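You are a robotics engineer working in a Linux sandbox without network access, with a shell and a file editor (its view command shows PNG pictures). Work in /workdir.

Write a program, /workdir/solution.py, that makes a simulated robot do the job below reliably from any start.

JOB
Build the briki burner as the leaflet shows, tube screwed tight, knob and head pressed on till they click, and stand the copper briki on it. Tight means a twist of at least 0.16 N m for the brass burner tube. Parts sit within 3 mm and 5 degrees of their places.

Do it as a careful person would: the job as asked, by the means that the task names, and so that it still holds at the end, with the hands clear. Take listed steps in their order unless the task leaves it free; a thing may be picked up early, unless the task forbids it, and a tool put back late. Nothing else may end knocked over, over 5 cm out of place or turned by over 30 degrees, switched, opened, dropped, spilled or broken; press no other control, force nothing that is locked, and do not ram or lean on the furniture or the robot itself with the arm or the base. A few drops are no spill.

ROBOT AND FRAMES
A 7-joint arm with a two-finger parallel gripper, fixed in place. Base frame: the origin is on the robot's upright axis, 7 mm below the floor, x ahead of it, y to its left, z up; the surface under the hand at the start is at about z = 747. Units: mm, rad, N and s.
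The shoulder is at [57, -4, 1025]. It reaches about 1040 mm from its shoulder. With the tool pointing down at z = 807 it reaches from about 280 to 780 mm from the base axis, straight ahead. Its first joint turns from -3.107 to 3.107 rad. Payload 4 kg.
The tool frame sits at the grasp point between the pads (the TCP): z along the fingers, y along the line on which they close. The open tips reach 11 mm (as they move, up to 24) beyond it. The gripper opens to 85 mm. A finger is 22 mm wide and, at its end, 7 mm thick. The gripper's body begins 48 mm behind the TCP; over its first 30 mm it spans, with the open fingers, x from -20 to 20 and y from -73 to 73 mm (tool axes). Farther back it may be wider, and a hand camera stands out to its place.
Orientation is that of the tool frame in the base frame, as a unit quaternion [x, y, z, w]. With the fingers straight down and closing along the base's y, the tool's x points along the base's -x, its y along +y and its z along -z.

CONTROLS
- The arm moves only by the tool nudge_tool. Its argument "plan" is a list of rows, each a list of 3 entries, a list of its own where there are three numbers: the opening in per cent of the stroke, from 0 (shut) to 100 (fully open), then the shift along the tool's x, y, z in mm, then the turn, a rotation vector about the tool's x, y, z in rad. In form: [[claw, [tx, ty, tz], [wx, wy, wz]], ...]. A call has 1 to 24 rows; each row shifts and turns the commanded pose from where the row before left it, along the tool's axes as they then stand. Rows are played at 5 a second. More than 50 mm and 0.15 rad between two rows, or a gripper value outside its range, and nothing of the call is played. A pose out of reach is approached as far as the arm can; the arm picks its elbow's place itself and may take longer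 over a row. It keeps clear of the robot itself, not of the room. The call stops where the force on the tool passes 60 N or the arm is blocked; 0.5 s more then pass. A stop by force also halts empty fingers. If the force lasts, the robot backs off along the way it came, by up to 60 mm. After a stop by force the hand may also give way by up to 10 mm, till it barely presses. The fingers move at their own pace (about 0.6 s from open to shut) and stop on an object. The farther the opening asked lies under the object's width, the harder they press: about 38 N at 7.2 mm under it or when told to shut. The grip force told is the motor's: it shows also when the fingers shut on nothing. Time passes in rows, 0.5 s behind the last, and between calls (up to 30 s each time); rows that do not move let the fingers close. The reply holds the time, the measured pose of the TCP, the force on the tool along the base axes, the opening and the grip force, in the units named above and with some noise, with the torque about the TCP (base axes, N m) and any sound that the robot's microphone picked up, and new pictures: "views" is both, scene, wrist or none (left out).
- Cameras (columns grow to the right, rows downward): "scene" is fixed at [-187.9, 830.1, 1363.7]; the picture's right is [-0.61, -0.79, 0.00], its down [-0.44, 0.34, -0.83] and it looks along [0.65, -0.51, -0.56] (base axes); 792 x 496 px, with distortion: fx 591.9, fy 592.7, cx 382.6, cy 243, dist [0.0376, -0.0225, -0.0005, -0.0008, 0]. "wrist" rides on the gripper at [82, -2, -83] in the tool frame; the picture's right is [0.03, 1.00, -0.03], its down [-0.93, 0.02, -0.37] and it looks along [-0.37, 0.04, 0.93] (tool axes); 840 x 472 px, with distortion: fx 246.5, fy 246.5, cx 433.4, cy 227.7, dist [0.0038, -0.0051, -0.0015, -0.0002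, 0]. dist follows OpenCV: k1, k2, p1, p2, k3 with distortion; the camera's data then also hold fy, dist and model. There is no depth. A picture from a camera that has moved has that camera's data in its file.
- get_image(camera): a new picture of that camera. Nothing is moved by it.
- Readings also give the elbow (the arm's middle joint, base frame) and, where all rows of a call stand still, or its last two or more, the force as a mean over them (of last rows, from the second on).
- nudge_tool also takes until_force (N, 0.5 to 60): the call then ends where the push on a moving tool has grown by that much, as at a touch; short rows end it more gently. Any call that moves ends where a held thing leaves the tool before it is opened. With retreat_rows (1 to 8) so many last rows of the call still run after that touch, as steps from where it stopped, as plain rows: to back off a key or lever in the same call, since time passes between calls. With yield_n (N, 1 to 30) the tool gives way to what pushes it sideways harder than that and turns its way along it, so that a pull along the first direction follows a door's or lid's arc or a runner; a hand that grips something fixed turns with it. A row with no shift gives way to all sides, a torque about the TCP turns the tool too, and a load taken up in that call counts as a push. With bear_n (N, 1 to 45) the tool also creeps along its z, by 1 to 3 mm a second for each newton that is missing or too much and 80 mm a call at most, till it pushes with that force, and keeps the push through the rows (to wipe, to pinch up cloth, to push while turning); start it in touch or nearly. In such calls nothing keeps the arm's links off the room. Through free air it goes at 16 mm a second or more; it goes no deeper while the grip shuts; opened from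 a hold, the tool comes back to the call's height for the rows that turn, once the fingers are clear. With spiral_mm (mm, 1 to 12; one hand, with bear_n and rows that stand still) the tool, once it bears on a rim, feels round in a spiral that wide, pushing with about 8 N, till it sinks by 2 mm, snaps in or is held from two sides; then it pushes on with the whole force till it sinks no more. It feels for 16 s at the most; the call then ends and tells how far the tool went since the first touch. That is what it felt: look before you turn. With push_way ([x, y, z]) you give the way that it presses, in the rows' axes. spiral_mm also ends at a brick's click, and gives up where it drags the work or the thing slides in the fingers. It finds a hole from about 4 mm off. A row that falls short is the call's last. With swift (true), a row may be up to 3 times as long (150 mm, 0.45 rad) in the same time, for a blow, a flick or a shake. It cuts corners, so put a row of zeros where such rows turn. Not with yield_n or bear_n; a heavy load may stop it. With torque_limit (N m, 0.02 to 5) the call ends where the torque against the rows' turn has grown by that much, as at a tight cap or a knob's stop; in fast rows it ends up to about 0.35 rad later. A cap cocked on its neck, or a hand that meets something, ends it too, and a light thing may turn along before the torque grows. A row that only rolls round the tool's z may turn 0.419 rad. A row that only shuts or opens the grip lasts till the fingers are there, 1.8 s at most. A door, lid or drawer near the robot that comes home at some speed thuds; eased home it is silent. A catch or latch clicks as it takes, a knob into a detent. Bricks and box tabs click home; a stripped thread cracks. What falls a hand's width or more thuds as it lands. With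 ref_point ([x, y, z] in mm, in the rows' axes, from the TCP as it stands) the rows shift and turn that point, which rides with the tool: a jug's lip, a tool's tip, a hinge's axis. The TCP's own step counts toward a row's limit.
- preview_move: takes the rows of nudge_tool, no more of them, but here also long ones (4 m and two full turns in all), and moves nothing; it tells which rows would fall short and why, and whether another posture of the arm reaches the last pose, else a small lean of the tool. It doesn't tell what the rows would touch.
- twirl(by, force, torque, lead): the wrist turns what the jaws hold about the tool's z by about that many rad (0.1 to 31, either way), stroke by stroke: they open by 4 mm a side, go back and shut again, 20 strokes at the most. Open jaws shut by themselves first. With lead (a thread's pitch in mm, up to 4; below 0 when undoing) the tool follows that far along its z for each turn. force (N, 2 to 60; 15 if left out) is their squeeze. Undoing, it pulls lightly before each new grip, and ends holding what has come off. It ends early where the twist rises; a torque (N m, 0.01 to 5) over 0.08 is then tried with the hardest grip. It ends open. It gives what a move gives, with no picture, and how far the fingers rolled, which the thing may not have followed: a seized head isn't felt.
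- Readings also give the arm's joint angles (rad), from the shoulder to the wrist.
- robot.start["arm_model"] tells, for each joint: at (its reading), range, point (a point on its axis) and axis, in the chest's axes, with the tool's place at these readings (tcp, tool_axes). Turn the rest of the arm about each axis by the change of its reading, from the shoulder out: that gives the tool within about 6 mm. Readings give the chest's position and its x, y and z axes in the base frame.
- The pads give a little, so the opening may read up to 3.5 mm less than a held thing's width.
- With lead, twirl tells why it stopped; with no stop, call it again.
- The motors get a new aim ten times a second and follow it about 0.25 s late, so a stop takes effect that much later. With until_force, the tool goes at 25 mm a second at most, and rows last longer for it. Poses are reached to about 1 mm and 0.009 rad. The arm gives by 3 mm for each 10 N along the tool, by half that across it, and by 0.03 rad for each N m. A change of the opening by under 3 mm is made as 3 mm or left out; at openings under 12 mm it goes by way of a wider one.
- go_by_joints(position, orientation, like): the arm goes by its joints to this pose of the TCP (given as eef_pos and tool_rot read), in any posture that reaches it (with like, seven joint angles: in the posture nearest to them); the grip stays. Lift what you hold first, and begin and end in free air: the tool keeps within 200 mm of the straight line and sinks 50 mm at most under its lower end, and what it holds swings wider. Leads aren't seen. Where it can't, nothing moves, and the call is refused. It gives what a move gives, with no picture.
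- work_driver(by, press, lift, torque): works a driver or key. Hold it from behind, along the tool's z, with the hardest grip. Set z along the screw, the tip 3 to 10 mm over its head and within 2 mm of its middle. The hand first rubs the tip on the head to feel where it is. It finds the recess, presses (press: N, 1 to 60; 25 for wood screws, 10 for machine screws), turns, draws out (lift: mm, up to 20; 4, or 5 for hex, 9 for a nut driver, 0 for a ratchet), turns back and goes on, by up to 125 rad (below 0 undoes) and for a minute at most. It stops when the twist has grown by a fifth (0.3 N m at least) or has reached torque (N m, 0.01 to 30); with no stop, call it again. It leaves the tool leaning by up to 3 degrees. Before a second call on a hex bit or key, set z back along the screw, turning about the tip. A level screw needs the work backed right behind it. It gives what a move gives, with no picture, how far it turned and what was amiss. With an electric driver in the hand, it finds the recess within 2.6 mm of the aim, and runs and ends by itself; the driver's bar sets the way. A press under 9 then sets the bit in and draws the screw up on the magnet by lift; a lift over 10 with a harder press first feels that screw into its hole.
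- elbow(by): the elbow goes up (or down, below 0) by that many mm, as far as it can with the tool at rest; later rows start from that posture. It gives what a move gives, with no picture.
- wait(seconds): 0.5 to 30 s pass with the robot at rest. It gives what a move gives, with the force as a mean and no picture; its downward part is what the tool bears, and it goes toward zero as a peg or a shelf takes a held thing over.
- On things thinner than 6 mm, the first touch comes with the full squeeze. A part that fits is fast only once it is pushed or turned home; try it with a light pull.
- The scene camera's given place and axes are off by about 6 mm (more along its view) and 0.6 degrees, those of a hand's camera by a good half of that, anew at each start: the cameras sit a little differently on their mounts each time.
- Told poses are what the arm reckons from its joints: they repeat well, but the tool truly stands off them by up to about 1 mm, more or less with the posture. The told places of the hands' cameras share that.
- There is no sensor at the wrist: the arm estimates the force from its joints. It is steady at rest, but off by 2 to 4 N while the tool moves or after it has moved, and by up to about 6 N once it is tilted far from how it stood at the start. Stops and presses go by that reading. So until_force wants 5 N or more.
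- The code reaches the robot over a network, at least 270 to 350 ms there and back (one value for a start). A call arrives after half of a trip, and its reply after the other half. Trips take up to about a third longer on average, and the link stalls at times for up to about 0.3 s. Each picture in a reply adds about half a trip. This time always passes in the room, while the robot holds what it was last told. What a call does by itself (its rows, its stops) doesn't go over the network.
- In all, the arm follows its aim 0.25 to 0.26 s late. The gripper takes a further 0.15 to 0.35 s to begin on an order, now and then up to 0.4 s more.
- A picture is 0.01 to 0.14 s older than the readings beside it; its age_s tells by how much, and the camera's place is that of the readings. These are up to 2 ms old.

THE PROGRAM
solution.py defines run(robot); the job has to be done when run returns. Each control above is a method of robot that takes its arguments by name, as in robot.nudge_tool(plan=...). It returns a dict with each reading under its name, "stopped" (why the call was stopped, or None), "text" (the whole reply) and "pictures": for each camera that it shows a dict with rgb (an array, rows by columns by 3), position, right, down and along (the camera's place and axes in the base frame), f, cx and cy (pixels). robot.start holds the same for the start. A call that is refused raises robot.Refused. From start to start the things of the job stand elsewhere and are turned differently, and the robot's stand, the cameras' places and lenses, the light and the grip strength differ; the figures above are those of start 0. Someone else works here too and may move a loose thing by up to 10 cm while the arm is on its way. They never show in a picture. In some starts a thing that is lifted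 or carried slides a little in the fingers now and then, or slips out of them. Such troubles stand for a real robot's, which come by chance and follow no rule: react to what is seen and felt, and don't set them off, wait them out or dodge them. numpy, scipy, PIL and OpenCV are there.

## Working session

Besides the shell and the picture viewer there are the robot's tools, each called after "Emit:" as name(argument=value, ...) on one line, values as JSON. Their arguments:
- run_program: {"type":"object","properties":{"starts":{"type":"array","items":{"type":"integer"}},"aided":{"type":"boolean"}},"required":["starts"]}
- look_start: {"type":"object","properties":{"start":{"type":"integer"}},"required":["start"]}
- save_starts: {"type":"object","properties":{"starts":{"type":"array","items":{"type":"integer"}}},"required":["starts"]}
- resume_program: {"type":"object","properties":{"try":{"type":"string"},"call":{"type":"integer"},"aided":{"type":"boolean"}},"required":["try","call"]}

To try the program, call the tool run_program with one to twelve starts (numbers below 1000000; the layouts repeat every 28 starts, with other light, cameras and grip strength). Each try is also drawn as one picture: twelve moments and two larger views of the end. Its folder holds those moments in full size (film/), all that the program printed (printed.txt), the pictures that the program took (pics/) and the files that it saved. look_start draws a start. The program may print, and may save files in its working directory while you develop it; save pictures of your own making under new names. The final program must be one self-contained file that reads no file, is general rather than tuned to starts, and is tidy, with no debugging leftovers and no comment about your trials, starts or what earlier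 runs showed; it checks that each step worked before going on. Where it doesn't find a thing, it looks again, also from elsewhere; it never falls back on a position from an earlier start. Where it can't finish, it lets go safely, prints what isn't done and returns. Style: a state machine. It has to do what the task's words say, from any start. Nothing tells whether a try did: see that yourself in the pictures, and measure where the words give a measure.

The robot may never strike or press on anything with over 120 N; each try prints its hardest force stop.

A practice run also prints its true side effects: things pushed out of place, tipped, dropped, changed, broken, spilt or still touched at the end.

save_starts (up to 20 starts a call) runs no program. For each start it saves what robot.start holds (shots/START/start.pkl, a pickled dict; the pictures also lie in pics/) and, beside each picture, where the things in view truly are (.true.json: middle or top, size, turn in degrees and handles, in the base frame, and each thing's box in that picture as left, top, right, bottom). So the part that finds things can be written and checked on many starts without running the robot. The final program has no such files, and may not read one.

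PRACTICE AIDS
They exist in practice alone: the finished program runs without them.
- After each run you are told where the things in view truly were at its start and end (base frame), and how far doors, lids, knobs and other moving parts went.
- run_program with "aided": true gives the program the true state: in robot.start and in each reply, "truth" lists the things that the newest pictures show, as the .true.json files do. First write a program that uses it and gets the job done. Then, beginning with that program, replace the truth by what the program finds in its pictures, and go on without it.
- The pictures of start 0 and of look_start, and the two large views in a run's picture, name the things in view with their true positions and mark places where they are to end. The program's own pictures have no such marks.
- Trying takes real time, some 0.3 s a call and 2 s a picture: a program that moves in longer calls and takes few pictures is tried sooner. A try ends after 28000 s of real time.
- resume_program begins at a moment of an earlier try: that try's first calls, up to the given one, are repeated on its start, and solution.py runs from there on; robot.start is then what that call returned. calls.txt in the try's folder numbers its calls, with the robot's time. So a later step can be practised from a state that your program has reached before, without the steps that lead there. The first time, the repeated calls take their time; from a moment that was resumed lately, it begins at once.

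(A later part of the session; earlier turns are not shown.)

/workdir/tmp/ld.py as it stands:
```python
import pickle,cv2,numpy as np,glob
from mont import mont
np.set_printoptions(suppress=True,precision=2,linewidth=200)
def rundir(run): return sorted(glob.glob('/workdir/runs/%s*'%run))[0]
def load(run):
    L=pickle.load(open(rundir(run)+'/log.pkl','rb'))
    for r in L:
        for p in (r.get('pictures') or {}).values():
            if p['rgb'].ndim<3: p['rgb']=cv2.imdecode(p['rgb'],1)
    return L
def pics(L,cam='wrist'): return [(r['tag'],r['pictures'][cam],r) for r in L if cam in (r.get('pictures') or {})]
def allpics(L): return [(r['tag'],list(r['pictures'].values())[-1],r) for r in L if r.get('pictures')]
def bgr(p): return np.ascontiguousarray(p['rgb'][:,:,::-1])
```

```bash
cd /workdir && cat src/i_job.py
```

```text
# ---------------------------------------------------------------- choosing a grasp and a target

# Where each part's foot ends up in the tank's frame, and how much higher it first meets its seat.
SEATS = {"knob": (Pose(STEM), STEM_TOP - STEM[2]),
         "tube": (Pose(BOSS_TOP * Z), STUD_TOP - BOSS_TOP),
         "shield": (Pose((BOSS_TOP + TUBE_SHOULDER) * Z), TUBE_LENGTH - TUBE_SHOULDER),
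         "head": (Pose((BOSS_TOP + TUBE_SHOULDER + 2.8) * Z), TUBE_LENGTH - TUBE_SHOULDER - 2.8),
         "support": (Pose(SOCKET_FLOOR * Z), SOCKET_TOP - SOCKET_FLOOR),
         "briki": (Pose((SOCKET_FLOOR + SUPPORT_LENGTH) * Z, SOCKETS[0].R), 0.0)}
DRAWN_BACK = Pose(-22 * Z)


class Target:
    """A place for a part, and how high above it the part meets its seat."""

    def __init__(self, carrier, pose, entry=0.0):
        self.place, self.carrier, self.entry = (carrier, pose), carrier, entry


class Planner:
    """Works out how to take one part and where to put it. Targets come as (cost, target), the cheapest first."""

    def __init__(self, hand, part):
        self.hand, self.bench, self.kinematics = hand, hand.bench, hand.kinematics
        self.part, self.kind = part, kind_of(part)
        self.shunned, self.stops = [], {}

    def room(self):
        return self.hand.room(self.part, *(["shield", "tube"] if self.kind == "head" else []))

    def seats(self):
        """Targets that have the part in its place on the burner."""
        bench = self.bench
        seat, entry = SEATS[self.kind]
        if self.kind == "support":
            poses = [bench.sized(socket @ seat) for socket in SOCKETS]
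            options = [(0, pose) for pose in poses if bench.is_vacant("tank", pose, self.part)]
        else:
            yaws = sorted(np.radians(np.arange(-180, 180, 15)), key=abs)
            weight = 2.0 if self.kind == "briki" else 0.0
            options = [(weight * np.sqrt(abs(yaw)), bench.sized(seat) @ Pose(R=about_z(yaw))) for yaw in yaws]
        return [(cost, Target("tank", pose, bench.scale * entry)) for cost, pose in options]

    def stands(self):
        """Targets that have the part upright, to be taken anew."""
        bench = self.bench
        if self.kind == "support":
            return [(0, Target("block", pose, bench.scale * (BLOCK_TOP - SLOT_FLOOR)))
                    for ways in bench.slots(0) for pose in ways if bench.is_vacant("block", pose, None)]
        return [(cost, Target(None, Pose(spot, about_z(yaw)))) for cost, spot in self.hand.free_spots(self.part)
                for yaw in np.radians(np.arange(0, 360, 20))]

    def beds(self):
        """Targets that have the part lying, to be taken anew from another side."""
        bench, options = self.bench, []
        rests = [bench.sized(rest) for rest in BEDS.get(self.kind, RESTS[self.kind]) if abs(rest.axis[2]) < 0.5]
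        yaws = np.outer((1.9, 2.4, 1.5, 2.9, 1.0), (1, -1)).ravel()
        for (cost, spot), rest, yaw in itertools.product(self.hand.free_spots(self.part), rests, yaws):
            pose = Pose(spot, about_z(self.kinematics.outward(spot) + yaw - bearing(rest.axis))) @ rest
            pose += (spot - pose(bench.shape(self.part).probes.mean(0))) * [1, 1, 0]
            options.append((cost, Target(None, pose)))
        return options

    def clearings(self):
        """Targets that have the part as it lies, but with more room round it."""
        R = (self.hand.carried() if self.hand.load else self.bench.pose(self.part)).R
        rest = Pose(-(self.bench.shape(self.part).corners @ R[2]).min() * Z, R)
        return [(cost, Target(None, rest + spot)) for cost, spot in self.hand.free_spots(self.part)]

    def stages(self):
        """Where the part can be taken, the best first: a method that lists targets, and how slanted a grasp may be."""
        return [(self.seats, {"tube": 0.01, "head": 0.3}.get(self.kind, 0.7)), (self.stands, 1.2),
                (self.beds, np.pi), (self.clearings, np.pi)]

    def awkwardness(self, target):
        """A cost for a stop on the way from which the part is hard to take on to the next stage."""
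        pose = self.bench.pose_at(*target.place)
        key = (*pose.p.round(), 0 if is_round(self.kind, pose) else pose.R.round(2).tobytes())
        if target.carrier != "tank" and key not in self.stops:
            targets, greatest_slant = self.stages()[int(pose.tilt > 1)]
            usual = 1 + pose.tilt
            self.stops[key] = np.clip(self.best_grasp(pose, targets(), greatest_slant, usual)[0] - usual, 0, 10)
        return self.stops.get(key, 0.0)

    def best_target(self, targets, hold, width, room):
        def hardship(target):
            tool = self.bench.pose_at(*target.place) @ hold.inverse()
            cost = room.hardship([tool, tool @ DRAWN_BACK, tool + (target.entry + 25) * Z], min(STROKE, width + 6))
            return cost if cost == np.inf else cost + self.awkwardness(target)

        return cheapest(targets, hardship)

    def best_grasp(self, pose, targets, greatest_slant, enough=0.0):
        """The cost of taking the part from a pose to one of the targets, and the grasp for it."""
        bench, room, shape = self.bench, self.room(), self.bench.shape(self.part)
        any_side_will_do = self.kind in ROUND and (greatest_slant < 2 or not is_round(self.kind, pose))
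        onward = {}

        def hardship(grasp):
            tool = pose @ grasp.tool
            cost = room.hardship([tool, tool + 45 * Z], grasp.opening)
            if cost == np.inf:
                return cost
            balls = hand_balls(round(grasp.opening))
            if (shape.distance(grasp.tool(balls[:, :3])) - balls[:, 3]).min() < 0.5:
                return np.inf
            alike = (*grasp.tool.R[2].round(2), grasp.tool.p[2] // 4) if any_side_will_do else grasp
            if alike not in onward:
                onward[alike] = self.best_target(targets, grasp.tool.inverse(), grasp.width, room)[0]
            return cost + onward[alike] + sum(norm(turn_of(tool.R.T @ other)) < 0.5 for other in self.shunned)

        grasps = grasps_of(self.kind, pose, bench.scale, bench.table)
        return cheapest([(grasp.cost, grasp) for grasp in grasps if grasp.slant <= greatest_slant], hardship, enough)

    def way(self):
        """A grasp, and the method that lists its targets: the seat if it can be reached, else a stop on the way."""
        self.stops = {}
        for targets, greatest_slant in self.stages():
            cost, grasp = self.best_grasp(self.bench.pose(self.part), targets(), greatest_slant)
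            dbg('grasp', targets.__name__, '%.2f' % cost, grasp and '%.2f' % grasp.slant)
            if cost < np.inf:
                return grasp, targets
        raise Setback("there is no way to take it")


# ---------------------------------------------------------------- the job

STEPS = ["knob", "tube", "shield", "head", *SUPPORTS, "briki"]
PRESSED = ("knob", "head")
SEATED = 0.1  # N m: the twist that tells that the tube has run down its thread
TIGHT = 0.2  # N m: the twist that the job asks for, and a margin
THREAD = 24.0  # rad from the thread's start to its end
PATIENCE = 16


class Job:
    """The state machine. Each state is a method that returns the next state."""

    def __init__(self, robot):
        self.bench = Bench()
        self.hand = Hand(robot, self.bench)
        self.arm, self.kinematics = self.hand.arm, self.hand.kinematics
        self.todo = list(STEPS)
        self.planner = Planner(self.hand, self.todo[0])
        self.survey_offsets = itertools.cycle((0, 12, -12))
        self.overview = self.grasp = self.targets = self.target = None
        self.is_measured = self.is_fast = False
        self.tries = self.misses = self.screwed = 0

    def run(self):
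        state = self.survey
        while state:
            dbg('STATE', state.__name__, self.part)
            try:
                state = state()
            except Setback as setback:
                print(f"{self.part}: {setback}")
                self.tries += 1
                state = self.recover if self.tries < PATIENCE else self.give_up

    @property
    def part(self):
        return self.planner.part

    @property
    def kind(self):
        return self.planner.kind

    @property
    def goal(self):
        """The part's pose at its target."""
        return self.bench.pose_at(*self.target.place)

    @property
    def height(self):
        """How far the part in the hand is above its target."""
        return self.hand.carried().p[2] - self.goal.p[2]

    # ------------------------------------------------------------ getting to know the bench

    def survey(self):
        self.overview = self.hand.survey(next(self.survey_offsets))
        return self.take_stock if self.is_measured else self.measure

    def measure(self):
        """Looks at the tank from all round and touches the table, for the scale, the camera's mount and the height."""
        bench, hand = self.bench, self.hand
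        tank = bench.spot_drum(self.overview, bench.centre, SEARCH_REACH, rise=20, sizes=(0.93, 1, 1.07))
        if tank is None:
            raise Setback("the tank was not found")
        bench.put("tank", tank)
        bench.clutter = Clutter(self.overview, bench.centre, [])
        top, aside = tank.p + 70 * Z, heading(self.kinematics.outward(tank.p) + TAU / 4)
        views = [hand.look_at(top + shift * aside, distance, turn_by, slant) for shift, distance, turn_by, slant
                 in ((0, 270, 0, 0.3), (80, 190, 0, 0.5), (0, 190, 2, 0), (-80, 180, 0, 0), (0, 190, -2, 0))]
        tank, scale = calibrate(views, tank, bench.scale, 30)
        bench.centre[2] = tank.p[2]
        bench.centre[2] = hand.touch_table()
        tank, scale = calibrate(views, Pose(bench.below(tank.p)), scale, 0)
        bench.rescale(scale)
        bench.put("tank", tank)
        self.is_measured = True
        return self.take_stock

    def take_stock(self):
        """Finds the parts that are still to be fitted; everything else is clutter."""
        bench, views = self.bench, self.overview
        for name in self.todo:
            bench.places.pop(name, None)
        if self.tries:
            bench.spot("tank", views, bench.centre, SEARCH_REACH)
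        if bench.spot("block", views, bench.centre, SEARCH_REACH):
            bench.spot_supports([name for name in SUPPORTS if name in self.todo], views)
        for name in reversed(self.todo):
            if name not in bench.places:
                may_be_upset = self.tries and kind_of(name) == self.kind
                bench.spot(name, views, bench.centre, SEARCH_REACH, may_be_upset=may_be_upset)
        for name, prop in itertools.product(self.todo, ("block", "tank", "briki")):
            if name not in bench.places and prop in bench.places:
                bench.spot_propped(name, views, bench.middle(prop))
        bench.clutter = Clutter(views, bench.centre, bench.solids(bench.places))
        if not bench.first_views and all(name in bench.places for name in STEPS):
            bench.first_views, bench.first_solids = views, bench.solids(bench.places)
        return self.choose

    # ------------------------------------------------------------ fitting a part

    def choose(self):
        """Plans how to take the part. A fallen support waits till the others have left the block."""
        self.tries += 1
        if self.tries > PATIENCE:
            return self.give_up
        if self.kind == "support" and self.part not in self.bench.riders("tank") + self.bench.riders("block"):
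            self.planner.part = next(iter(self.bench.riders("block")), self.part)
        if self.part not in self.bench.places:
            raise Setback("it was not found")
        self.grasp, self.targets = self.planner.way()
        return self.approach

    def approach(self):
        """Comes down over the part and measures it twice on the way."""
        self.arm.grip(self.grasp.opening)
        for go, rise in ((self.hand.travel, 110), (self.arm.move, 45)):
            go(self.kinematics.raised(self.bench.pose(self.part) @ self.grasp.tool, rise))
            if not self.hand.sight(self.part):
                raise Setback("it is no longer where it was seen")
        return self.pick

    def pick(self):
        bench, hand, arm = self.bench, self.hand, self.arm
        tool = bench.pose(self.part) @ self.grasp.tool
        arm.move(tool + 35 * Z)
        if arm.feel(tool, 10) and arm.pose.p[2] > tool.p[2] + 2.5:
            self.planner.shunned.append(tool.R)
            raise Setback("the fingers met something on the way down")
        arm.grip(0)
        if abs(arm.width - self.grasp.width) > 4.5:
            self.planner.shunned.append(tool.R)
            arm.grip(max(self.grasp.opening, arm.width + 8))
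            raise Setback("the fingers did not close on it")
        hand.take(self.part, self.grasp)
        self.target, self.misses, self.screwed = None, 0, 0
        self.is_fast = arm.clicked = False
        arm.rise(45)
        return self.carry

    def carry(self):
        """Takes the part over its target, above everything that may have been moved meanwhile."""
        bench, hand, planner = self.bench, self.hand, self.planner
        self.target = planner.best_target(self.targets(), hand.hold, self.arm.width, planner.room())[1]
        if self.target is None:
            raise Setback("there is no way to put it there")
        rise = max(bench.top(*bench.places) + 20 - self.goal.p[2], self.target.entry + 25)
        hand.travel(self.kinematics.raised(self.goal @ hand.hold.inverse(), rise))
        if self.target.carrier and not hand.sight(self.target.carrier):
            raise Setback(f"the {self.target.carrier} is no longer where it was seen")
        return self.lower

    def lower(self):
        """Lowers the part till it touches; where it has met the rim of its seat, feels round for the way in."""
        hand, arm, target = self.hand, self.arm, self.target
        above = self.goal @ hand.hold.inverse() + (target.entry + 20) * Z
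        is_far = norm(above.p - arm.pose.p) > 20
        is_early = arm.feel(above, 9, 5)
        if target.carrier and is_far and not hand.sight(target.carrier):
            raise Setback(f"the {target.carrier} is no longer where it was seen")
        tool = self.goal @ hand.hold.inverse()
        if not is_early:
            arm.feel(tool + (target.entry + 14) * Z)
        for _ in range(2):
            if self.height > target.entry + 2:
                arm.feel(tool + -8 * Z)
        dbg('height %.1f entry %.1f' % (self.height, target.entry), truth_of=hand)
        if target.entry and self.height > target.entry - 1.5 and not arm.clicked:
            arm.bear(12, spiral_mm=3 + 3 * self.misses)
            dbg('height %.1f' % self.height, truth_of=hand)
            if self.height > target.entry - 1.5 and "sank" not in str(arm.reply["stopped"]) and not arm.clicked:
                self.misses += 2 * (self.height > target.entry + 15)
                raise Setback("it did not go into its seat")
        if target.carrier == "tank" and self.kind == "tube":
            return self.screw
        if target.carrier == "tank" and self.kind in PRESSED:
            arm.push(12)
            self.is_fast = arm.clicked
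        return self.release

    def release(self):
        """Lets go, draws the fingers back, and rises."""
        arm = self.arm
        arm.grip(self.grasp.width + 6)
        self.hand.leave(self.target.place)
        if self.grasp.slant > 0.7:
            arm.move(arm.aim @ DRAWN_BACK, 12)
        arm.rise(50)
        if self.target.carrier == "tank":
            return self.check
        return self.find if self.target.carrier or self.goal.tilt > 1 else self.choose

    def screw(self):
        """Turns the tube down on its stud till it is tight. If it binds early it is cocked, and is undone again."""
        hand, arm = self.hand, self.arm
        if not hand.load:
            tool = self.goal @ self.grasp.tool + 3 * Z
            arm.grip(self.grasp.opening)
            hand.travel(tool + 50 * Z)
            arm.feel(tool, 10)
            arm.grip(0)
        arm.bear(10)
        hand.leave(self.target.place)
        for _ in range(3):
            angle, twist = arm.twirl(20, SEATED)
            self.screwed += angle
            if twist:
                twist = self.tighten()
                break
        print(f"tube: turned by {self.screwed:.0f} rad, to a twist of {twist:.2f} N m")
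        self.is_fast = twist > TIGHT and self.screwed > THREAD / 2
        if twist > TIGHT and not self.is_fast:
            self.screwed = max(0, self.screwed + arm.twirl(-self.screwed - 2)[0])
        arm.grip(self.grasp.opening)
        arm.rise(50)
        hand.find("tank")
        return self.check

    def tighten(self):
        """Gives the seated tube a short last turn, and tells the twist.

        If the pads or the tank slip, takes the tube by its knurl and presses the tank onto the table.
        """
        arm, width = self.arm, 2 * KNURL_RADIUS * self.bench.scale
        twist = arm.twirl(0.45)[1]
        if twist > TIGHT:
            return twist
        arm.grip(width + 9)
        arm.feel(arm.pose + (self.goal.p[2] + 9 * self.bench.scale + tip_reach(width) - arm.pose.p[2]) * Z, 8)
        return arm.wrench()

    def press(self):
        """Pushes the part home with the shut finger tips."""
        bench, hand, arm = self.bench, self.hand, self.arm
        top = self.goal.p + bench.shape(self.part).corners[:, 2].max() * Z
        tool = hand.pressing([(0, top)], self.planner.room())
        arm.grip(0)
        hand.travel(tool + 35 * Z)
        arm.feel(tool + -6 * Z)
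        arm.push(50)
        dbg('pressed', arm.pose.p[2] - tool.p[2], arm.clicked)
        self.is_fast = arm.clicked or abs(arm.pose.p[2] - tool.p[2]) < 1.2
        arm.rise(50)
        return self.check

    def check(self):
        """Looks whether the part sits in its place, and sees to what is still amiss."""
        bench, seen = self.bench, self.hand.confirm(self.part)
        if seen is None:
            bench.put(self.part, Pose(bench.below(self.goal.p)))
            raise Setback("it is not in its place")
        off = seen.p - self.goal.p
        dbg('check', off, self.is_fast)
        if self.kind in PRESSED:
            remedy = None if self.is_fast else self.press
        elif self.kind == "tube":
            remedy = None if self.is_fast else self.screw
        elif self.kind == "briki":
            is_askew = abs(wrap(seen.yaw - self.goal.yaw)) > 0.05 and self.tries < 5
            remedy = None if norm(off) < 2.0 and not is_askew else self.choose
        else:
            remedy = None if off[2] < self.target.entry / 2 else self.choose
        if remedy is None:
            return self.go_on
        bench.put(self.part, seen, "tank")
        self.tries += 1
        return remedy if self.tries < PATIENCE else self.give_up

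    def go_on(self):
        print(f"{self.part}: {'clicked home' if self.arm.clicked else 'in its place'}")
        self.bench.places[self.part] = self.target.place
        self.todo.remove(self.part)
        if not self.todo:
            return self.finish
        self.planner, self.tries = Planner(self.hand, self.todo[0]), 0
        return self.centre if self.part == "briki" else self.choose

    def centre(self):
        """Measures the tank once more, since the briki in the hand will hide it."""
        self.bench.centre_tank(list(itertools.islice(self.hand.looks_round("tank"), 3)))
        return self.choose

    # ------------------------------------------------------------ setbacks and the end

    def recover(self):
        """Backs off, and goes on from what the fingers tell."""
        bench, hand, arm = self.bench, self.hand, self.arm
        if hand.load:
            with contextlib.suppress(Setback):
                arm.grip(0)
        if hand.load and arm.width < self.grasp.width / 2:
            where = (arm.last_holding + arm.pose.p) / 2
            is_over_seat = self.target and self.target.carrier == "tank" and norm((where - self.goal.p)[:2]) < 20
            hand.leave(self.target.place if is_over_seat else (None, Pose(bench.below(where))))
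        arm.rise(np.clip(bench.table + 300 - arm.pose.p[2], 0, 50))
        if not self.is_measured:
            return self.survey
        if not hand.load:
            return self.find
        self.misses += 1
        if self.target and self.target.carrier and not hand.find(self.target.carrier) or self.misses > 2:
            self.targets = self.planner.stands if self.targets == self.planner.seats else self.planner.beds
            self.misses = 0
        return self.carry

    def find(self):
        """Looks for the part round its last place from several sides, then all over the bench."""
        bench, hand = self.bench, self.hand
        if self.part not in bench.places or self.tries % 6 == 0:
            return self.survey
        if bench.carrier(self.part) == "tank":
            hand.find("tank")
            return self.check
        if bench.carrier(self.part) != "block":
            return self.choose if hand.find(self.part) else self.survey
        if not hand.find("block"):
            return self.survey
        bench.spot_supports(bench.riders("block"), list(itertools.islice(hand.looks_round("block"), 2)))
        return self.choose

    def give_up(self):
        """Puts down what the hand holds."""
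        hand, arm = self.hand, self.arm
        if hand.load:
            self.targets = self.planner.stands
            with contextlib.suppress(Setback):
                self.carry()
            with contextlib.suppress(Setback):
                arm.feel(Pose(self.bench.below(arm.pose.p), arm.pose.R))
                arm.grip(self.grasp.opening)
        return self.finish

    def finish(self):
        with contextlib.suppress(Setback):
            self.arm.rise(np.clip(self.bench.table + 400 - self.arm.pose.p[2], 0, 60))
        print(f"Not done: {', '.join(self.todo)}." if self.todo else "The burner is built and the briki stands on it.")


def run(robot):
    Job(robot).run()
```

```bash
cd /workdir && cat tmp/rp.py tmp/t65.py tmp/t64.py tmp/mklate.py tmp/ed.py dev/hook.py tmp/v.sh tmp/s.sh; ls runs | tail -15
```

```text
from dv import *
class End(Exception): pass
class Fake:
    class Refused(Exception): pass
    def __init__(s,L): s.L=L;s.start=L[0];s.i=0
    def __getattr__(s,name):
        def g(**k):
            s.i+=1
            if s.i>=len(s.L) or s.L[s.i]['name']!=name: raise End((s.i,name))
            return s.L[s.i]
        return g
def setup(run,L=None):
    """Job after take_stock, made from the logged survey, calibration views and table touch"""
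    L=L or load(run);job=Job(Fake(L));b=job.bench;P=pics(L)
    n=next((k for k,p in enumerate(P) if k and 'survey' not in p[0] and 'measure' not in p[0]),len(P))
    V=lambda k:mkview(P[k][1],P[k][2],b.mount)
    if run.startswith('008'): n=len(P);sv=list(range(1,7))
    else: sv=[k for k in range(n) if 'survey' in P[k][0]][-6:]
    job.overview=[V(k) for k in sv];cv=itertools.cycle([V(k) for k in range(sv[-1]+1,n)])
    tt=[r for r in L if 'feel<touch_table' in r['tag'] or 'feel<measure' in r['tag']]
    tz=tt[-1]['eef_pos'][2]-tip_reach(0) if tt else truth(L)['tank'][0]['foot_top_z'][0]-.4
    job.hand.look_at=lambda *a:next(cv);job.hand.touch_table=lambda:tz
    job.measure();job.take_stock();del job.hand.look_at
    return job,L,P,V
def cmap(job,extra=()):
    b=job.bench;c=b.clutter;im=cv2.applyColorMap(np.clip(c.heights*.85,0,255).astype(np.uint8),cv2.COLORMAP_JET);im[c.heights==0]=0;im[(c.heights==0)&c.table]=(0,60,0)
    im=cv2.resize(im,None,fx=3,fy=3,interpolation=0);px=lambda p:((p-c.cells[0,0])[...,1::-1]/5*3+1).astype(np.int32)
    for s in b.solids(b.places): cv2.polylines(im,[cv2.convexHull(px(s))],True,(255,255,255))
    for p in extra: cv2.circle(im,tuple(px(p).tolist()),4,(255,0,255),-1)
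    return np.ascontiguousarray(im[::-1,::-1])[100:800,100:800]
import os
def cached(run):
    """like setup, but quick the second time"""
    f='/workdir/tmp/cal_%s.pkl'%run
    if not os.path.exists(f):
        q=QUIET[0];QUIET[0]=1;job,L,P,V=setup(run);QUIET[0]=q;b=job.bench
        pickle.dump((b.mount,b.table,b.scale,{n:(c,p.p,p.R) for n,(c,p) in b.places.items()},b.clutter.__dict__),open(f,'wb'));return job,L,P,V
    L=load(run);P=pics(L);job=Job(Fake(L));b=job.bench;b.mount[:],b.centre[2],s,pl,c=pickle.load(open(f,'rb'));b.rescale(s)
    b.places={n:(c_,Pose(p,R)) for n,(c_,p,R) in pl.items()};b.clutter=Clutter.__new__(Clutter);b.clutter.__dict__.update(c)
    V=lambda k:mkview(P[k][1],P[k][2],b.mount)
    b.first_views=job.overview=[V(k) for k in range(1,7)];b.first_solids=b.solids(b.places)
    return job,L,P,V
def tr(r,kind): return [t for t in r.get('truth') or [] if t['name'].endswith(kind)]
from rp import *
job,L,P,V=cached('045_start133');b=job.bench
for n in STEPS[:3]: b.places[n]=('tank',b.sized(SEATS[n][0]))
pose=Pose([446,577,b.table])@b.sized(RESTS['head'][2]);b.put('head',pose)
pl=Planner(job.hand,'head');room=pl.room();T=pl.beds();print(len(T))
G=grasps_of('head',pose,b.scale,b.table);print(len(G))
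for g in G:
    if abs(g.tool.R[1,1])<.99: continue
    tool=pose@g.tool;B=hand_balls(round(g.opening));hold=g.tool.inverse()
    tt=[t.place[1]@g.tool for c,t in T[:20]]
    print('%.0f'%np.degrees(g.slant),'h %.1f'%room.hardship([tool,tool+45*Z],g.opening),'slack %.1f clr %.1f'%(pl.kinematics.slack(tool),room.clearance(tool,g.opening)),'own %.1f'%(b.shape('head').distance(g.tool(B[:,:3]))-B[:,3]).min(),'bed lean',[round(180-np.degrees(t.tilt)) for t in tt[::10]],'clr',max(room.clearance(t,38) for t in tt),'best %.1f'%pl.best_target(T,hold,g.width,room)[0])
from rp import *
import sys
QUIET[0]=1
job,L,P,V=setup('043_start128');b=job.bench;first=dict(b.places)
for n in STEPS[:3]: b.places[n]=('tank',b.sized(SEATS[n][0]))
b.put('tank',Pose([532.9,347.2,b.table],about_z(np.radians(-85))))
def tryit(kind,pose,tag=''):
    old=dict(b.places)
    for n in STEPS[STEPS.index(kind):4]: b.places[n]=first[n]
    b.put(kind,pose);pl=Planner(job.hand,kind);t=time.time()
    try:
        g,tg=pl.way();tool=pose@g.tool;r='%s w%.0f slant %.0f lean %.0f'%(tg.__name__,g.width,np.degrees(g.slant),180-np.degrees(tool.tilt))
        del b.places[kind];job.hand.load=kind;job.hand.hold=g.tool.inverse();job.hand.carried=lambda:pose
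        r+=' then %.1f'%pl.best_target(tg(),job.hand.hold,g.width,pl.room())[0];job.hand.load=None
    except Setback as e:
        room=pl.room();best=[]
        for g in grasps_of(kind,pose,b.scale,b.table):
            tool=pose@g.tool;B=hand_balls(round(g.opening));pts=tool(B[:,:3])
            if pl.kinematics.slack(tool)<0: continue
            f=room.trees[0].query(pts[B[:,3]==0])[0].min();k=(room.trees[0].query(pts[B[:,3]>0])[0]-B[B[:,3]>0,3]).min();c=(room.trees[1].query(pts,distance_upper_bound=99)[0]-B[:,3]).min()-6
            own=(b.shape(kind).distance(g.tool(B[:,:3]))-B[:,3]).min()
            best.append((min(f,k,c),f,k,c,own,room.clearance(tool,g.opening),room.clearance(tool+45*Z,g.opening)))
        r='NONE %s'%(np.round(max(best),1) if best else 'reach')
    print(kind,tag,r,'%.0fs'%(time.time()-t),flush=True);b.places=old
tryit('head',Pose([549.8,430.6,b.table],about_z(.03))@b.sized(RESTS['head'][1]),'true')
rng=np.random.default_rng(int(sys.argv[1]))
for kind,k in [('head',1),('tube',0),('knob',1),('head',1),('head',0),('head',2)]*4:
    prop=rng.choice(['tank','tank','briki','block']);a=rng.uniform(0,TAU);y=rng.uniform(0,TAU)
    for r in np.arange(200,20,-1):
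        p=Pose(b.pose(prop).p+r*heading(a),about_z(a+y))@b.sized(RESTS[kind][k])
        if b.shape(prop).distance(b.pose(prop).inverse()(p(b.shape(kind).corners))).min()<1: break
    tryit(kind,p,'rest%d %s side %.0f yaw %.0f'%(k,prop,np.degrees(wrap(a-bearing(p.p))),np.degrees(y)))
# mklate.py RUN ndone -> dev/late.py : take up a resumed try with its calibration and the first parts done
from rp import *
import sys
QUIET[0]=1
job,L,P,V=setup(sys.argv[1]);b=job.bench;t=b.pose('tank')
open('/workdir/dev/late.py','w').write(f'''
_init=Job.__init__
def _late(s,r):
    _init(s,r);b=s.bench;b.mount[:]={b.mount.tolist()};b.centre[2]={b.table};b.rescale({b.scale});b.put('tank',Pose({t.p.tolist()},about_z({t.yaw})))
    s.is_measured=True;s.tries=1
    for n in STEPS[:{sys.argv[2]}]: s.todo.remove(n);b.places[n]=('tank',b.sized(SEATS[n][0]))
    s.planner=Planner(s.hand,s.todo[0])
Job.__init__=_late
''')
import base64
sv=[k for k in range(len(P)) if 'survey' in P[k][0]][:6]
data=[({k:(v.tolist() if hasattr(v,'tolist') else v) for k,v in P[k][1].items() if k!='rgb'},cv2.imencode('.jpg',P[k][1]['rgb'],[cv2.IMWRITE_JPEG_QUALITY,80])[1].tobytes(),list(P[k][2]['eef_pos']),list(P[k][2]['tool_rot']),float(P[k][2]['grip_width'])) for k in sv]
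blob=base64.b64encode(pickle.dumps((data,[x.tolist() for x in b.first_solids]))).decode()
open('/workdir/dev/late.py','a').write(f'''
import base64,pickle
_d,_s=pickle.loads(base64.b64decode("{blob}"))
def _late2(s,r):
    _late(s,r);b=s.bench;b.first_solids=[np.array(x) for x in _s]
    b.first_views=[View(p|dict(rgb=cv2.imdecode(np.frombuffer(j,np.uint8),1)),b.mount,Pose(e,Rotation.from_quat(q).as_matrix()),w) for p,j,e,q,w in _d]
Job.__init__=_late2
''')
import glob
def sub(p,a,b,n=1):
    p=glob.glob('/workdir/src/%s*'%p)[0] if '/' not in p else p
    t=open(p).read(); assert a in t,(p,a); open(p,'w').write(t.replace(a,b) if n==0 else t.replace(a,b,n))
def between(p,a,b,new):
    p=glob.glob('/workdir/src/%s*'%p)[0] if '/' not in p else p
    t=open(p).read(); i=t.index(a); j=t.index(b,i+1) if b else len(t); open(p,'w').write(t[:i]+new+t[j:])

# ---- dev hook
import pickle as _pk, builtins as _b, traceback as _tb
np.set_printoptions(suppress=True,precision=2,linewidth=200)
_out=None;_log=[]
def _err(b,name,P):
    k=kind_of(name);T=[t for t in (_log[-1].get('truth') or []) if t['name'].split()[-1]==k]
    if not T: return ''
    c=b.shape(name).corners;c=P((c.max(0)+c.min(0))/2);t=min(T,key=lambda t:norm(c-t['centre']))
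    dy=0 if is_round(k,P) or (k!='tube' and P.tilt>.3) else wrap((bearing(P.axis) if k=='tube' else P.yaw)+(k=='tank')*np.pi/2-np.radians(t['yaw']))
    e=c-t['centre']
    if k=='briki': e=P.p-t['centre']+43.8*b.scale*heading(np.radians(t['yaw']))+55*b.scale*Z
    if k=='tank': e[2]=0
    return 'ERR %s %.1f tilt %s'%(e.round(1),np.degrees(dy),t['tilt'])
def dbg(*a,truth_of=None,err=None,extra=None):
    if extra and '_extra' in globals(): _extra(extra)
    if err: a=(*a,_err(*err))
    if _out and a: _b.print(*a,file=_out,flush=True)
    h=truth_of
    if h and h.load:
        T=[t for t in (_log[-1].get('truth') or []) if t['name'].split()[-1]==kind_of(h.load)]
        if not T: return
        c=np.vstack(h.bench.shape(h.load).solids);P=h.carried();c=P((c.max(0)+c.min(0))/2)
        t=min(T,key=lambda t:norm(c-t['centre']));dbg('   TRUE',h.load,(t['centre']-c)@h.arm.pose.R,'tilt',t['tilt'],'vs %.0f'%np.degrees(P.tilt),'w',h.arm.width)
def print(*a):
    dbg('PRINT',*a)
class _Spy:
    def __init__(s,r): s._r=r; s.start=r.start; s.Refused=r.Refused; s.n=0; s.np=0; s.last=r.start; _log.append(r.start|{'tag':'start'})
    def __getattr__(s,name):
        f=getattr(s._r,name)
        def g(**k):
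            import sys
            fr=sys._getframe(1);st=[]
            while fr and len(st)<8: st.append(fr.f_code.co_name); fr=fr.f_back
            tag='<'.join([x for x in st if x not in('call','play','run','<module>','_run_code','_run_module_as_main')][:3])
            try: r=f(**k)
            except s.Refused as e: dbg('  REFUSED',name,e); raise
            if 'time' in r:
                s.last=r; s.n+=1
                dbg('  #%d %s %s t%.0f'%(s.n,tag,{a:b for a,b in k.items() if a not in('plan','push_way','position','orientation','like')} or '',r['time']),r['eef_pos'],'F',r['force'],'w',r['grip_width'],'q3 %.2f'%r['joint angles'][2])
                for l in r['text'].split('\n'):
                    if not l.startswith(('time','eef_pos','tool_rot','force','wrist_torque','grip_','joint','elbow','chest','pictures','mean force')): dbg('      |',l[:230])
            if r.get('pictures'): s.np+=1
            _log.append(s.last|{'pictures':{}}|r|{'tag':tag,'args':k,'name':name})
            return r
        return g
_run=run
def run(robot):
    global _out
    _out=open('out.txt','w')
    try: _run(_Spy(robot))
    except Exception: dbg(_tb.format_exc()); raise
    finally:
        for r in _log:
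            r['pictures']={c:p|{'rgb':cv2.imencode('.png',p['rgb'],[cv2.IMWRITE_PNG_COMPRESSION,1])[1]} for c,p in (r.get('pictures') or {}).items()}
        _pk.dump(_log,open('log.pkl','wb'))
#!/bin/sh
# v.sh RUN from : log without calls
grep -vE "REFUSED|^  #|^      \|" /workdir/runs/$1/out.txt | sed -n "/$2/,\$p" | sed 's/np.float64//g; s/\.0,/,/g; s/\.0\]/]/g' | tr -s ' ' | cut -c1-${W:-170} | grep -vE "^STATE (approach|pick|carry|lower|release|go_on|recover|choose)"
#!/bin/sh
# summary of a batch
cd /workdir/tmp; python3 fin.py "$@"
043_start131
043_start64
044_start128
045_start132
045_start133
045_start134
045_start135
045_start136
045_start137
045_start138
045_start139
045_start140
045_start141
045_start142
045_start143
```

```bash
cd /workdir && ls runs/045_start133 && tmp/v.sh runs/045_start133 "STATE choose head" | head -120
```

```text
calls.txt
film
film.png
log.pkl
out.txt
pics
printed.txt
solution.pygrep: /workdir/runs/runs/045_start133/out.txt: No such file or directory
```

```bash
cd /workdir && tmp/v.sh 045_start133 "STATE choose head" | head -90; cat tmp/dv.py
```

```text
grasp seats 0.01 0.00
sight head [ 0.15 -0.46 0. 0. ] q 0.88 in 0.86 shown 1.00 ERR [-0.3 -0.3 -0.1] 0.0 tilt 0
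sight head [ 0.27 -0.2 0. 0. ] q 0.89 in 0.86 shown 1.00 ERR [-0. -0.5 -0.1] 0.0 tilt 0
PRINT head: it slipped out of the fingers
STATE find head
spot head [([412, 731, 753], 180, 0.38), ([410, 745, 748], 79, 0.29), ([419, 735, 748], 79, 0.29)] ERR [-0.2 1.5 -0.1] 0.0 tilt 180
spot head [([412, 730, 753], 180, 0.37), ([419, 735, 748], 79, 0.24)] ERR [-0.2 1.2 -0.1] 0.0 tilt 180
spot head [([411, 730, 753], 180, 0.39), ([418, 736, 748], 79, 0.24)] ERR [-0.7 1.2 -0.1] 0.0 tilt 180
grasp seats inf None
grasp stands inf None
grasp beds inf None
grasp clearings 12.25 2.75
sight head [ 1.19 -3.06 0. 0. ] q 0.45 in 0.98 shown 1.00 ERR [ 0.5 -1.9 -0.1] 0.0 tilt 180
sight head [-0.61 -0.23 0. 0. ] q 0.42 in 0.98 shown 1.00 ERR [-0.1 -2.1 -0.1] 0.0 tilt 180
height -0.1 entry 0.0
 TRUE head [2.98 0.21 1.01] tilt 180 vs 180 w 32.4
STATE find head
spot head [([457, 582, 748], 79, 0.27), ([454, 586, 748], 79, 0.27), ([455, 585, 748], 79, 0.27)] ERR [2.8 1.9 6.9] 0.0 tilt 180
spot head [([458, 580, 748], 79, 0.26), ([456, 584, 748], 79, 0.25), ([454, 569, 748], 79, 0.24)] ERR [3. 1.4 6.9] 0.0 tilt 180
spot head [([436, 567, 748], 79, 0.22), ([436, 567, 748], 79, 0.21)] ERR [-2.3 -1.9 6.9] 0.0 tilt 180
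spot head []
STATE survey head
STATE take_stock head
spot drum (array([542.05, 403.52, 732.76]), (0.2710302361424871))
tank [ 0.13 -0.33 0. -0. ] q 0.97 n 155 shown 0.67 ERR [0.2 0.2 0. ] -0.3 tilt 0
tank [ 0.13 -0.33 0. -0.01] q 0.97 n 155 shown 0.67 ERR [0.2 0.2 0. ] -0.3 tilt 0
spot block [([488, 178, 733], 0, 0.67), ([488, 178, 733], 0, 0.66), ([488, 178, 733], 0, 0.66)] 
slots [0.92 0.9 0.89]
spot briki [([683, 213, 733], 0, 0.68), ([683, 213, 733], 0, 0.4)] ERR [0.7 0. 0.6] 0.0 tilt 0
spot head [([446, 577, 753], 180, 0.52), ([447, 587, 748], 79, 0.35), ([452, 588, 748], 79, 0.32)] ERR [ 0.4 1.7 -0.1] 0.0 tilt 180
grasp seats inf None
grasp stands inf None
grasp beds inf None
grasp clearings 10.96 3.14
sight head [-1.93 -3.02 0. 0. ] q 0.44 in 0.98 shown 1.00 ERR [-1.6 -1.3 -0.1] 0.0 tilt 180
sight head [2.65 0.01 0. 0. ] q 0.37 in 0.98 shown 1.00 ERR [ 1.1 -1.3 -0.1] 0.0 tilt 180
height -0.3 entry 0.0
 TRUE head [ 0.86 0.01 -0.39] tilt 180 vs 180 w 32.4
STATE find head
spot head [([453, 584, 748], 79, 0.27), ([455, 582, 748], 79, 0.27), ([456, 582, 748], 79, 0.27)] ERR [1.7 3. 6.9] 0.0 tilt 180
spot head [([435, 566, 748], 79, 0.24), ([458, 580, 748], 79, 0.24), ([435, 565, 748], 79, 0.24)] ERR [-3.2 -1.6 6.9] 0.0 tilt 180
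spot head [([436, 565, 748], 79, 0.23), ([435, 566, 748], 79, 0.22)] ERR [-2.2 -1.7 6.9] 0.0 tilt 180
spot head [([437, 564, 748], 79, 0.22), ([437, 565, 748], 79, 0.22), ([437, 564, 748], 79, 0.21)] ERR [-2.1 -1.9 6.9] 0.0 tilt 180
grasp seats inf None
grasp stands inf None
grasp beds 0.58 1.44
sight head [ 1.57 1.83 0. -0. ] q 0.48 in 0.98 shown 1.00 ERR [-0.6 -0.1 6.9] 0.0 tilt 180
sight head [0. 0. 0. 0.] q 0.00 in 0.00 shown 1.00 ERR [-70.6 45.9 6.9] 0.0 tilt 180
PRINT head: it is no longer where it was seen
STATE find head
STATE survey head
STATE take_stock head
spot drum (array([541.64, 403.52, 732.76]), (0.30984754785647745))
tank [-0.21 -0.39 0. 0. ] q 0.99 n 127 shown 0.56 ERR [-0.6 0.1 0. ] -0.2 tilt 0
tank [-0.21 -0.4 0. -0.01] q 0.99 n 128 shown 0.56 ERR [-0.6 0.1 0. ] -0.2 tilt 0
spot block [([487, 177, 733], 0, 0.76), ([487, 177, 733], 0, 0.73), ([487, 177, 733], 0, 0.73)] ERR [ 0.4 0.4 -0.2] 179.9 tilt 0
slots [0.91 0.84 0.79]
spot briki [([683, 213, 733], 0, 0.7), ([683, 213, 733], 0, 0.41)] ERR [0.4 0.2 0.6] 0.2 tilt 0
spot head [([520, 526, 753], 180, 0.52), ([524, 534, 748], 79, 0.34), ([526, 533, 748], 79, 0.32)] ERR [-0. 1.9 -0.1] 0.0 tilt 180
grasp seats inf None
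grasp stands inf None
grasp beds inf None
grasp clearings 11.16 3.14
sight head [ 0.44 -2.95 0. 0. ] q 0.45 in 0.98 shown 1.00 ERR [ 0.4 -1. -0.1] 0.0 tilt 180
sight head [-0.57 -0.87 0. 0. ] q 0.39 in 0.98 shown 1.00 ERR [-0.1 -1.9 -0.1] 0.0 tilt 180
height -0.2 entry 0.0
 TRUE head [ 2.34 0.41 -0.28] tilt 180 vs 180 w 32.4
STATE find head
spot head [([484, 564, 748], 79, 0.27), ([485, 563, 748], 79, 0.26), ([477, 567, 748], 79, 0.25)] ERR [2.1 2.3 6.9] 0.0 tilt 180
spot head [([485, 562, 748], 79, 0.25), ([486, 561, 748], 79, 0.24), ([475, 554, 753], 180, 0.24)] ERR [2.5 2. 6.9] 0.0 tilt 180
spot head [([465, 546, 748], 79, 0.22)] ERR [-2.4 -1.8 6.9] 0.0 tilt 180
spot head [([464, 548, 748], 79, 0.22)] ERR [-2.6 -1.2 6.9] 0.0 tilt 180
grasp seats inf None
grasp stands inf None
grasp beds 0.58 1.44
sight head [ 1.77 0.56 0. -0. ] q 0.48 in 0.98 shown 1.00 ERR [-0.8 -0.7 6.9] 0.0 tilt 180
sight head [-0.83 -0.72 0. 0.03] q 0.28 in 0.81 shown 1.00 ERR [-1.8 -1.2 6.9] 0.0 tilt 180
PRINT head: it is no longer where it was seen
STATE find head
spot head [([474, 567, 748], 79, 0.27), ([464, 562, 748], 79, 0.27), ([475, 567, 748], 79, 0.27)] ERR [-0.4 3.3 6.9] 0.0 tilt 180
spot head [([464, 546, 748], 79, 0.25), ([487, 560, 748], 79, 0.24), ([466, 545, 748], 79, 0.24)] ERR [-2.9 -2. 6.9] 0.0 tilt 180
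spot head [([466, 545, 748], 79, 0.25), ([466, 545, 748], 79, 0.24), ([466, 545, 748], 79, 0.24)] ERR [-2.1 -2.1 6.9] 0.0 tilt 180
spot head [([466, 544, 748], 79, 0.23), ([465, 545, 748], 79, 0.23), ([464, 547, 748], 79, 0.23)] ERR [-2.1 -2.3 6.9] 0.0 tilt 180
grasp seats inf None
grasp stands inf None
grasp beds 0.56 1.44
sight head [ 1.39 2.49 0. -0.03] q 0.45 in 0.98 shown 1.00 ERR [-0.5 0. 6.9] 0.0 tilt 180
sight head [-2.28 -0.28 0. -0.09] q 0.30 in 0.97 shown 1.00 ERR [-2.1 -1. 6.9] 0.0 tilt 180
PRINT head: it is no longer where it was seen
STATE find head
from ld import *
import glob as _g,json,time
for f in sorted(_g.glob('/workdir/src/*.py')): exec(compile(open(f).read(),f,'exec'))
QUIET=[0]
def dbg(*a,**k):
    if a and not QUIET[0]: print(*a)
def mkview(p,r,mount,wrist=True):
    if not wrist: return View(p)
    return View(p,mount,Pose(r['eef_pos'],Rotation.from_quat(r['tool_rot']).as_matrix()),r['grip_width'])
def canvas(v,g=.75): return np.ascontiguousarray((255*(np.clip(v.image,0,255)/255)**g).astype(np.uint8)[:,:,::-1])
def draw(v,items,zoom=None,size=400,screens=()):
    """items: (shape,pose)"""
    E=[Edges(v,s,p,screens) for s,p in items];im=canvas(v)
    px=np.vstack([e.pixels for e in E])
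    if len(px)==0: return cv2.resize(im,(size,size))
    c=(px.max(0)+px.min(0))/2;z=zoom or size/(np.ptp(px,axis=0).max()+24)
    M=np.array([[z,0,size/2-z*c[0]],[0,z,size/2-z*c[1]]]);im=cv2.warpAffine(im,M,(size,size),flags=cv2.INTER_CUBIC)
    for u in px: cv2.circle(im,tuple(np.rint((M[:,:2]@u+M[:,2])*8).astype(int).tolist()),8,(255,0,255),-1,cv2.LINE_AA,3)
    return im
def truth(L):
    T={}
    for r in L:
        for t in r.get('truth',[]) or []:
            l=T.setdefault(t['name'].split()[-1],[])
            if all(np.linalg.norm(np.subtract(t['centre'],o['centre']))>5 for o in l): l.append(t)
    return T
def true_poses(T,tz=None):
    s=T['tank'][0]['size'][0]/150;tz=tz or T['tank'][0]['foot_top_z'][0];out=[]
    for k in ('tank','knob','head','shield','tube','block','briki','support'):
        for t in T.get(k,[]):
            y=np.radians(t['yaw']);R=about_z(y-(np.pi/2 if k=='tank' else 0))@about_y({'tube':np.radians(98.3),'support':SLOT_LEAN}.get(k,0))
            c=np.vstack(SHAPES[k].solids)*s;c=(c.max(0)+c.min(0))/2;p=np.array(t['centre'])-R@c
            if k not in('tube','support'): p[2]=tz
            out.append((k,Pose(p,R)))
    return out,s
```

```bash
cd /workdir && tmp/v.sh 045_start143 "STATE choose tube" | head -110; tmp/v.sh 045_start141 "STATE centre" | head -40
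```

```text
grasp seats inf None
grasp stands 1.36 1.18
sight tube [ 0.01 -0.02 0. -0. ] q 0.77 in 0.98 shown 1.00 ERR [-0.3 -0.6 -0.5] -66.0 tilt 97
sight tube [-0.51 -0.72 0. -0. ] q 0.88 in 0.98 shown 1.00 ERR [-0.8 -1.3 -0.5] -66.0 tilt 97
height 1.7 entry 0.0
 TRUE tube [ 0.76 -0.95 1.39] tilt 8 vs 0 w 21.1
grasp seats 0.21 0.00
sight tube [0.05 0.1 0. 0. ] q 0.77 in 0.98 shown 1.00 ERR [-1.3 -0. -0.9] 0.0 tilt 0
sight tube [0.3 0.63 0. 0. ] q 0.70 in 0.98 shown 1.00 ERR [-1. 0.6 -0.9] 0.0 tilt 0
PRINT tube: it slipped out of the fingers
STATE find tube
spot tube [([364, 420, 764], 98, 0.74)] ERR [-1. 0.3 -0.5] -100.1 tilt 98
grasp seats inf None
grasp stands inf None
grasp beds 0.70 1.70
sight tube [ 0.04 -0.24 0. -0.01] q 0.69 in 0.97 shown 1.00 ERR [-0.8 0.2 -0.5] -100.5 tilt 98
sight tube [ 0.45 0.32 0. -0.01] q 0.86 in 0.98 shown 1.00 ERR [-0.2 0.6 -0.5] -100.8 tilt 98
height 0.1 entry 0.0
 TRUE tube [-0.26 0.94 -0.49] tilt 98 vs 98 w 21.1
STATE find tube
spot tube [([398, 447, 764], 98, 0.65)] ERR [-1.2 1. -0.5] -115.2 tilt 98
spot tube [([398, 447, 764], 98, 0.63)] ERR [-1.2 0.9 -0.5] -115.0 tilt 98
grasp seats inf None
grasp stands 2.65 0.92
sight tube [ 1.07 0.72 0. -0. ] q 0.82 in 0.98 shown 1.00 ERR [-0.3 1.6 -0.5] -115.2 tilt 98
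sight tube [-0.09 -0.05 0. 0. ] q 0.83 in 0.98 shown 1.00 ERR [-0.2 1.5 -0.5] -114.9 tilt 98
PRINT tube: it slipped out of the fingers
STATE find tube
STATE survey tube
STATE take_stock tube
spot drum (array([398.69, 256.59, 747.26]), (0.4230811460491137))
tank [-0.43 0.49 0. -0. ] q 0.92 n 191 shown 0.98 ERR [0.3 0.1 0. ] 0.0 tilt 0
tank [-0.44 0.49 0. -0.01] q 0.92 n 191 shown 0.98 ERR [0.3 0.1 0. ] 0.0 tilt 0
spot block [([670, 133, 747], 0, 0.71), ([670, 133, 747], 0, 0.71), ([670, 133, 747], 0, 0.71)] 
slots [0.96 0.93 0.94]
spot briki [([509, 152, 747], 0, 0.44), ([509, 153, 747], 0, 0.18)] ERR [ 2. 0.2 -0.8] 0.8 tilt 0
spot head [([531, 531, 747], 0, 0.97)] ERR [-0.7 1.2 -0.1] 0.0 tilt 0
spot shield [([571, 393, 747], 0, 0.78)] ERR [ 0.9 0.7 -0.7] 0.0 tilt 0
spot tube [([400, 417, 764], 98, 0.48), ([410, 408, 747], 0, 0.26), ([105, 567, 747], 0, 0.18)] ERR [-0.1 0. -0.5] 88.5 tilt 98
grasp seats inf None
grasp stands 1.31 1.18
sight tube [-0.79 1.04 0. 0.03] q 0.67 in 0.98 shown 1.00 ERR [-0.3 1.6 -0.5] 90.1 tilt 98
sight tube [-0.08 -0.33 0. 0. ] q 0.81 in 0.98 shown 1.00 ERR [-0.4 1.3 -0.5] 90.1 tilt 98
PRINT tube: it slipped out of the fingers
STATE find tube
spot tube [([431, 507, 764], 98, 0.75)] ERR [-1.1 0.9 -0.5] 90.2 tilt 98
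grasp seats inf None
grasp stands 1.00 0.92
sight tube [ 0.77 0.19 0. -0. ] q 0.67 in 0.97 shown 1.00 ERR [-0.4 1.1 -0.5] 90.0 tilt 98
sight tube [-0.53 -0.06 0. 0.01] q 0.72 in 0.95 shown 1.00 ERR [-0.6 1.1 -0.5] 90.6 tilt 98
PRINT tube: it slipped out of the fingers
STATE find tube
spot tube []
spot tube []
spot tube []
propped tube [525.54 531.38 770.59] 144 0.50 ERR [ 41.3 310. -12.9] 178.5 tilt 98
spot tube []
propped tube [528.74 526.24 772.86] 148 0.61 ERR [ 32.3 317.8 -11.7] -114.3 tilt 98
STATE survey tube
STATE take_stock tube
spot drum (array([398.23, 255.17, 747.26]), (0.42494010369949176))
tank [-0.25 1.32 0. 0. ] q 0.90 n 185 shown 0.92 ERR [-0. -0.5 0. ] 0.1 tilt 0
tank [-0.25 1.31 0. -0.01] q 0.90 n 185 shown 0.92 ERR [-0. -0.5 0. ] 0.1 tilt 0
spot block [([670, 133, 747], 0, 0.65), ([670, 133, 747], 0, 0.65), ([670, 133, 747], 0, 0.65)] 
slots [0.82 0.87 0.88]
spot briki [([508, 152, 747], 0, 0.6), ([509, 152, 747], 0, 0.19)] ERR [ 1.3 -0.2 -0.8] 1.1 tilt 0
spot head [([531, 531, 747], 0, 0.82)] ERR [-0.9 0.7 -0.1] 0.0 tilt 0
spot shield [([570, 392, 747], 0, 0.86)] ERR [ 0.4 0.4 -0.7] 0.0 tilt 0
spot tube []
propped tube [631.96 85.19 775.44] 96 0.41 ERR [ 135. -109.4 12.2] -105.1 tilt 98
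propped tube [494.94 251.32 764.94] 99 0.58 ERR [1.1 0.7 0.4] 97.6 tilt 98
propped tube [495.15 251.27 764.64] 99 0.57 ERR [1.4 0.7 0. ] 97.7 tilt 98
PRINT tube: it was not found
STATE find tube
STATE survey tube
STATE take_stock tube
spot drum (array([397.86, 256.1 , 747.26]), (0.47361751477392977))
tank [ 0. 0.38 0. -0. ] q 0.85 n 130 shown 0.98 ERR [-0.1 -0.5 0. ] -0.2 tilt 0
tank [ 0. 0.39 0. -0.01] q 0.85 n 130 shown 0.98 ERR [-0.1 -0.5 0. ] -0.2 tilt 0
spot block [([669, 133, 747], 0, 0.59), ([669, 133, 747], 0, 0.57), ([670, 133, 747], 0, 0.57)] 
slots [0.91 0.94 0.93]
spot briki [([508, 153, 747], 0, 0.57), ([508, 153, 747], 0, 0.24)] ERR [ 1.4 0.4 -0.8] 0.7 tilt 0
spot head [([531, 530, 747], 0, 0.97)] ERR [-1.1 0.4 -0.1] 0.0 tilt 0
spot shield [([571, 393, 747], 0, 0.84)] ERR [ 1. 1.1 -0.7] 0.0 tilt 0
spot tube []
propped tube [647.91 143.55 788.34] 98 0.36 ERR [ 133.3 -104.7 24.5] 54.7 tilt 98
propped tube [495.43 251.87 767.94] 102 0.50 ERR [1.5 1.5 2.1] 97.4 tilt 98
PRINT tube: it was not found
STATE find tube
STATE survey tube
STATE take_stock tube
spot drum (array([398.65, 256.31, 747.26]), (0.36995702854025353))
tank [-0.57 0.69 0. 0. ] q 0.89 n 187 shown 0.96 ERR [ 0.1 -0. 0. ] 0.0 tilt 0
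tank [-0.57 0.69 0. -0.01] q 0.89 n 187 shown 0.96 ERR [ 0.1 -0. 0. ] 0.0 tilt 0
spot block [([670, 133, 747], 0, 0.73), ([670, 133, 747], 0, 0.73), ([670, 133, 747], 0, 0.73)] 
slots [0.95 0.88 0.93]
spot briki [([509, 153, 747], 0, 0.41)] ERR [ 1.8 0.3 -0.8] 0.7 tilt 0
spot head [([531, 531, 747], 0, 0.95)] ERR [-0.9 0.8 -0.1] 0.0 tilt 0
spot shield [([571, 392, 747], 0, 0.79)] ERR [ 0.9 0.5 -0.7] 0.0 tilt 0
spot tube []
propped tube [630.64 90.94 752.92] 13 0.39 ERR [ 131.8 -125.7 21. ] -116.0 tilt 98
propped tube [495.81 252.7 768.1 ] 99 0.55 ERR [1. 1.9 3.5] 95.6 tilt 98
propped tube [495.53 252.97 768.34] 100 0.55 ERR [1. 2.3 3.3] 96.1 tilt 98
PRINT tube: it was not found
STATE give_up tube
STATE finish tube
PRINT Not done: tube, shield, head, support 1, support 2, support 3, briki.
STATE centre briki
centre [0.15 0.37 0. 0. ] q 0.76 n 186 in 0.87 ERR [-0.3 0.4 0. ] -0.6 tilt 0
grasp seats 0.96 0.52
sight briki [ 0.31 1.5 0. -0. ] q 0.82 in 0.95 shown 0.86 ERR [-0.6 0.7 0.5] -0.3 tilt 0
sight briki [ 0.37 0.15 0. -0.01] q 0.83 in 0.98 shown 0.73 ERR [-0.2 0.9 0.5] -0.7 tilt 0
PRINT briki: it slipped out of the fingers
STATE find briki
spot briki [([835, 354, 771], 97, 0.64), ([835, 354, 771], 97, 0.64), ([837, 356, 771], 97, 0.47)] ERR [-27.7 40.2 62.3] 0.0 tilt 97
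spot briki [([834, 354, 771], 97, 0.66), ([834, 354, 771], 97, 0.63), ([836, 356, 771], 97, 0.41)] ERR [-28.1 39.8 62.3] 0.0 tilt 97
grasp seats inf None
grasp stands inf None
grasp beds inf None
grasp clearings inf None
PRINT briki: there is no way to take it
STATE find briki
spot briki [([836, 354, 771], 97, 0.67), ([834, 353, 771], 97, 0.46), ([835, 354, 771], 97, 0.41)] ERR [-26.4 40.4 62.3] 0.0 tilt 97
spot briki [([834, 353, 771], 97, 0.59), ([834, 353, 771], 97, 0.57), ([834, 353, 771], 97, 0.34)] ERR [-28.8 39. 62.3] 0.0 tilt 97
grasp seats inf None
grasp stands inf None
grasp beds inf None
grasp clearings inf None
PRINT briki: there is no way to take it
STATE find briki
STATE survey briki
STATE take_stock briki
spot drum (array([495.25, 356.18, 734.96]), (0.25743603495054096))
tank [0. 0. 0. 0.] q 0.00 n 0 shown 0.00 ERR [0.2 0.2 0. ] -0.6 tilt 0
drum [-0.04 0.08 0. 0. ] q 0.92 n 60 in 0.87
tank [0. 0. 0. 0.] q 0.00 n 0 shown 0.00 ERR [0.2 0.2 0. ] -0.0 tilt 0
drum [-0.08 0.11 0. 0. ] q 0.89 n 63 in 0.87
spot block [([659, 192, 735], 0, 0.92), ([659, 192, 735], 0, 0.92), ([659, 192, 735], 0, 0.92)] 
slots [0.02 0.03 0.03]
spot briki [([834, 353, 771], 97, 0.7), ([834, 353, 771], 97, 0.69), ([835, 355, 771], 97, 0.45)] ERR [-28.7 39.2 62.3] 0.0 tilt 97
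grasp seats inf None
grasp stands inf None
grasp beds inf None
grasp clearings inf None
PRINT briki: there is no way to take it
STATE find briki
spot briki [([834, 352, 771], 97, 0.55), ([833, 352, 771], 97, 0.41), ([835, 354, 771], 97, 0.4)] ERR [-28.5 38.1 62.3] 0.0 tilt 97
```

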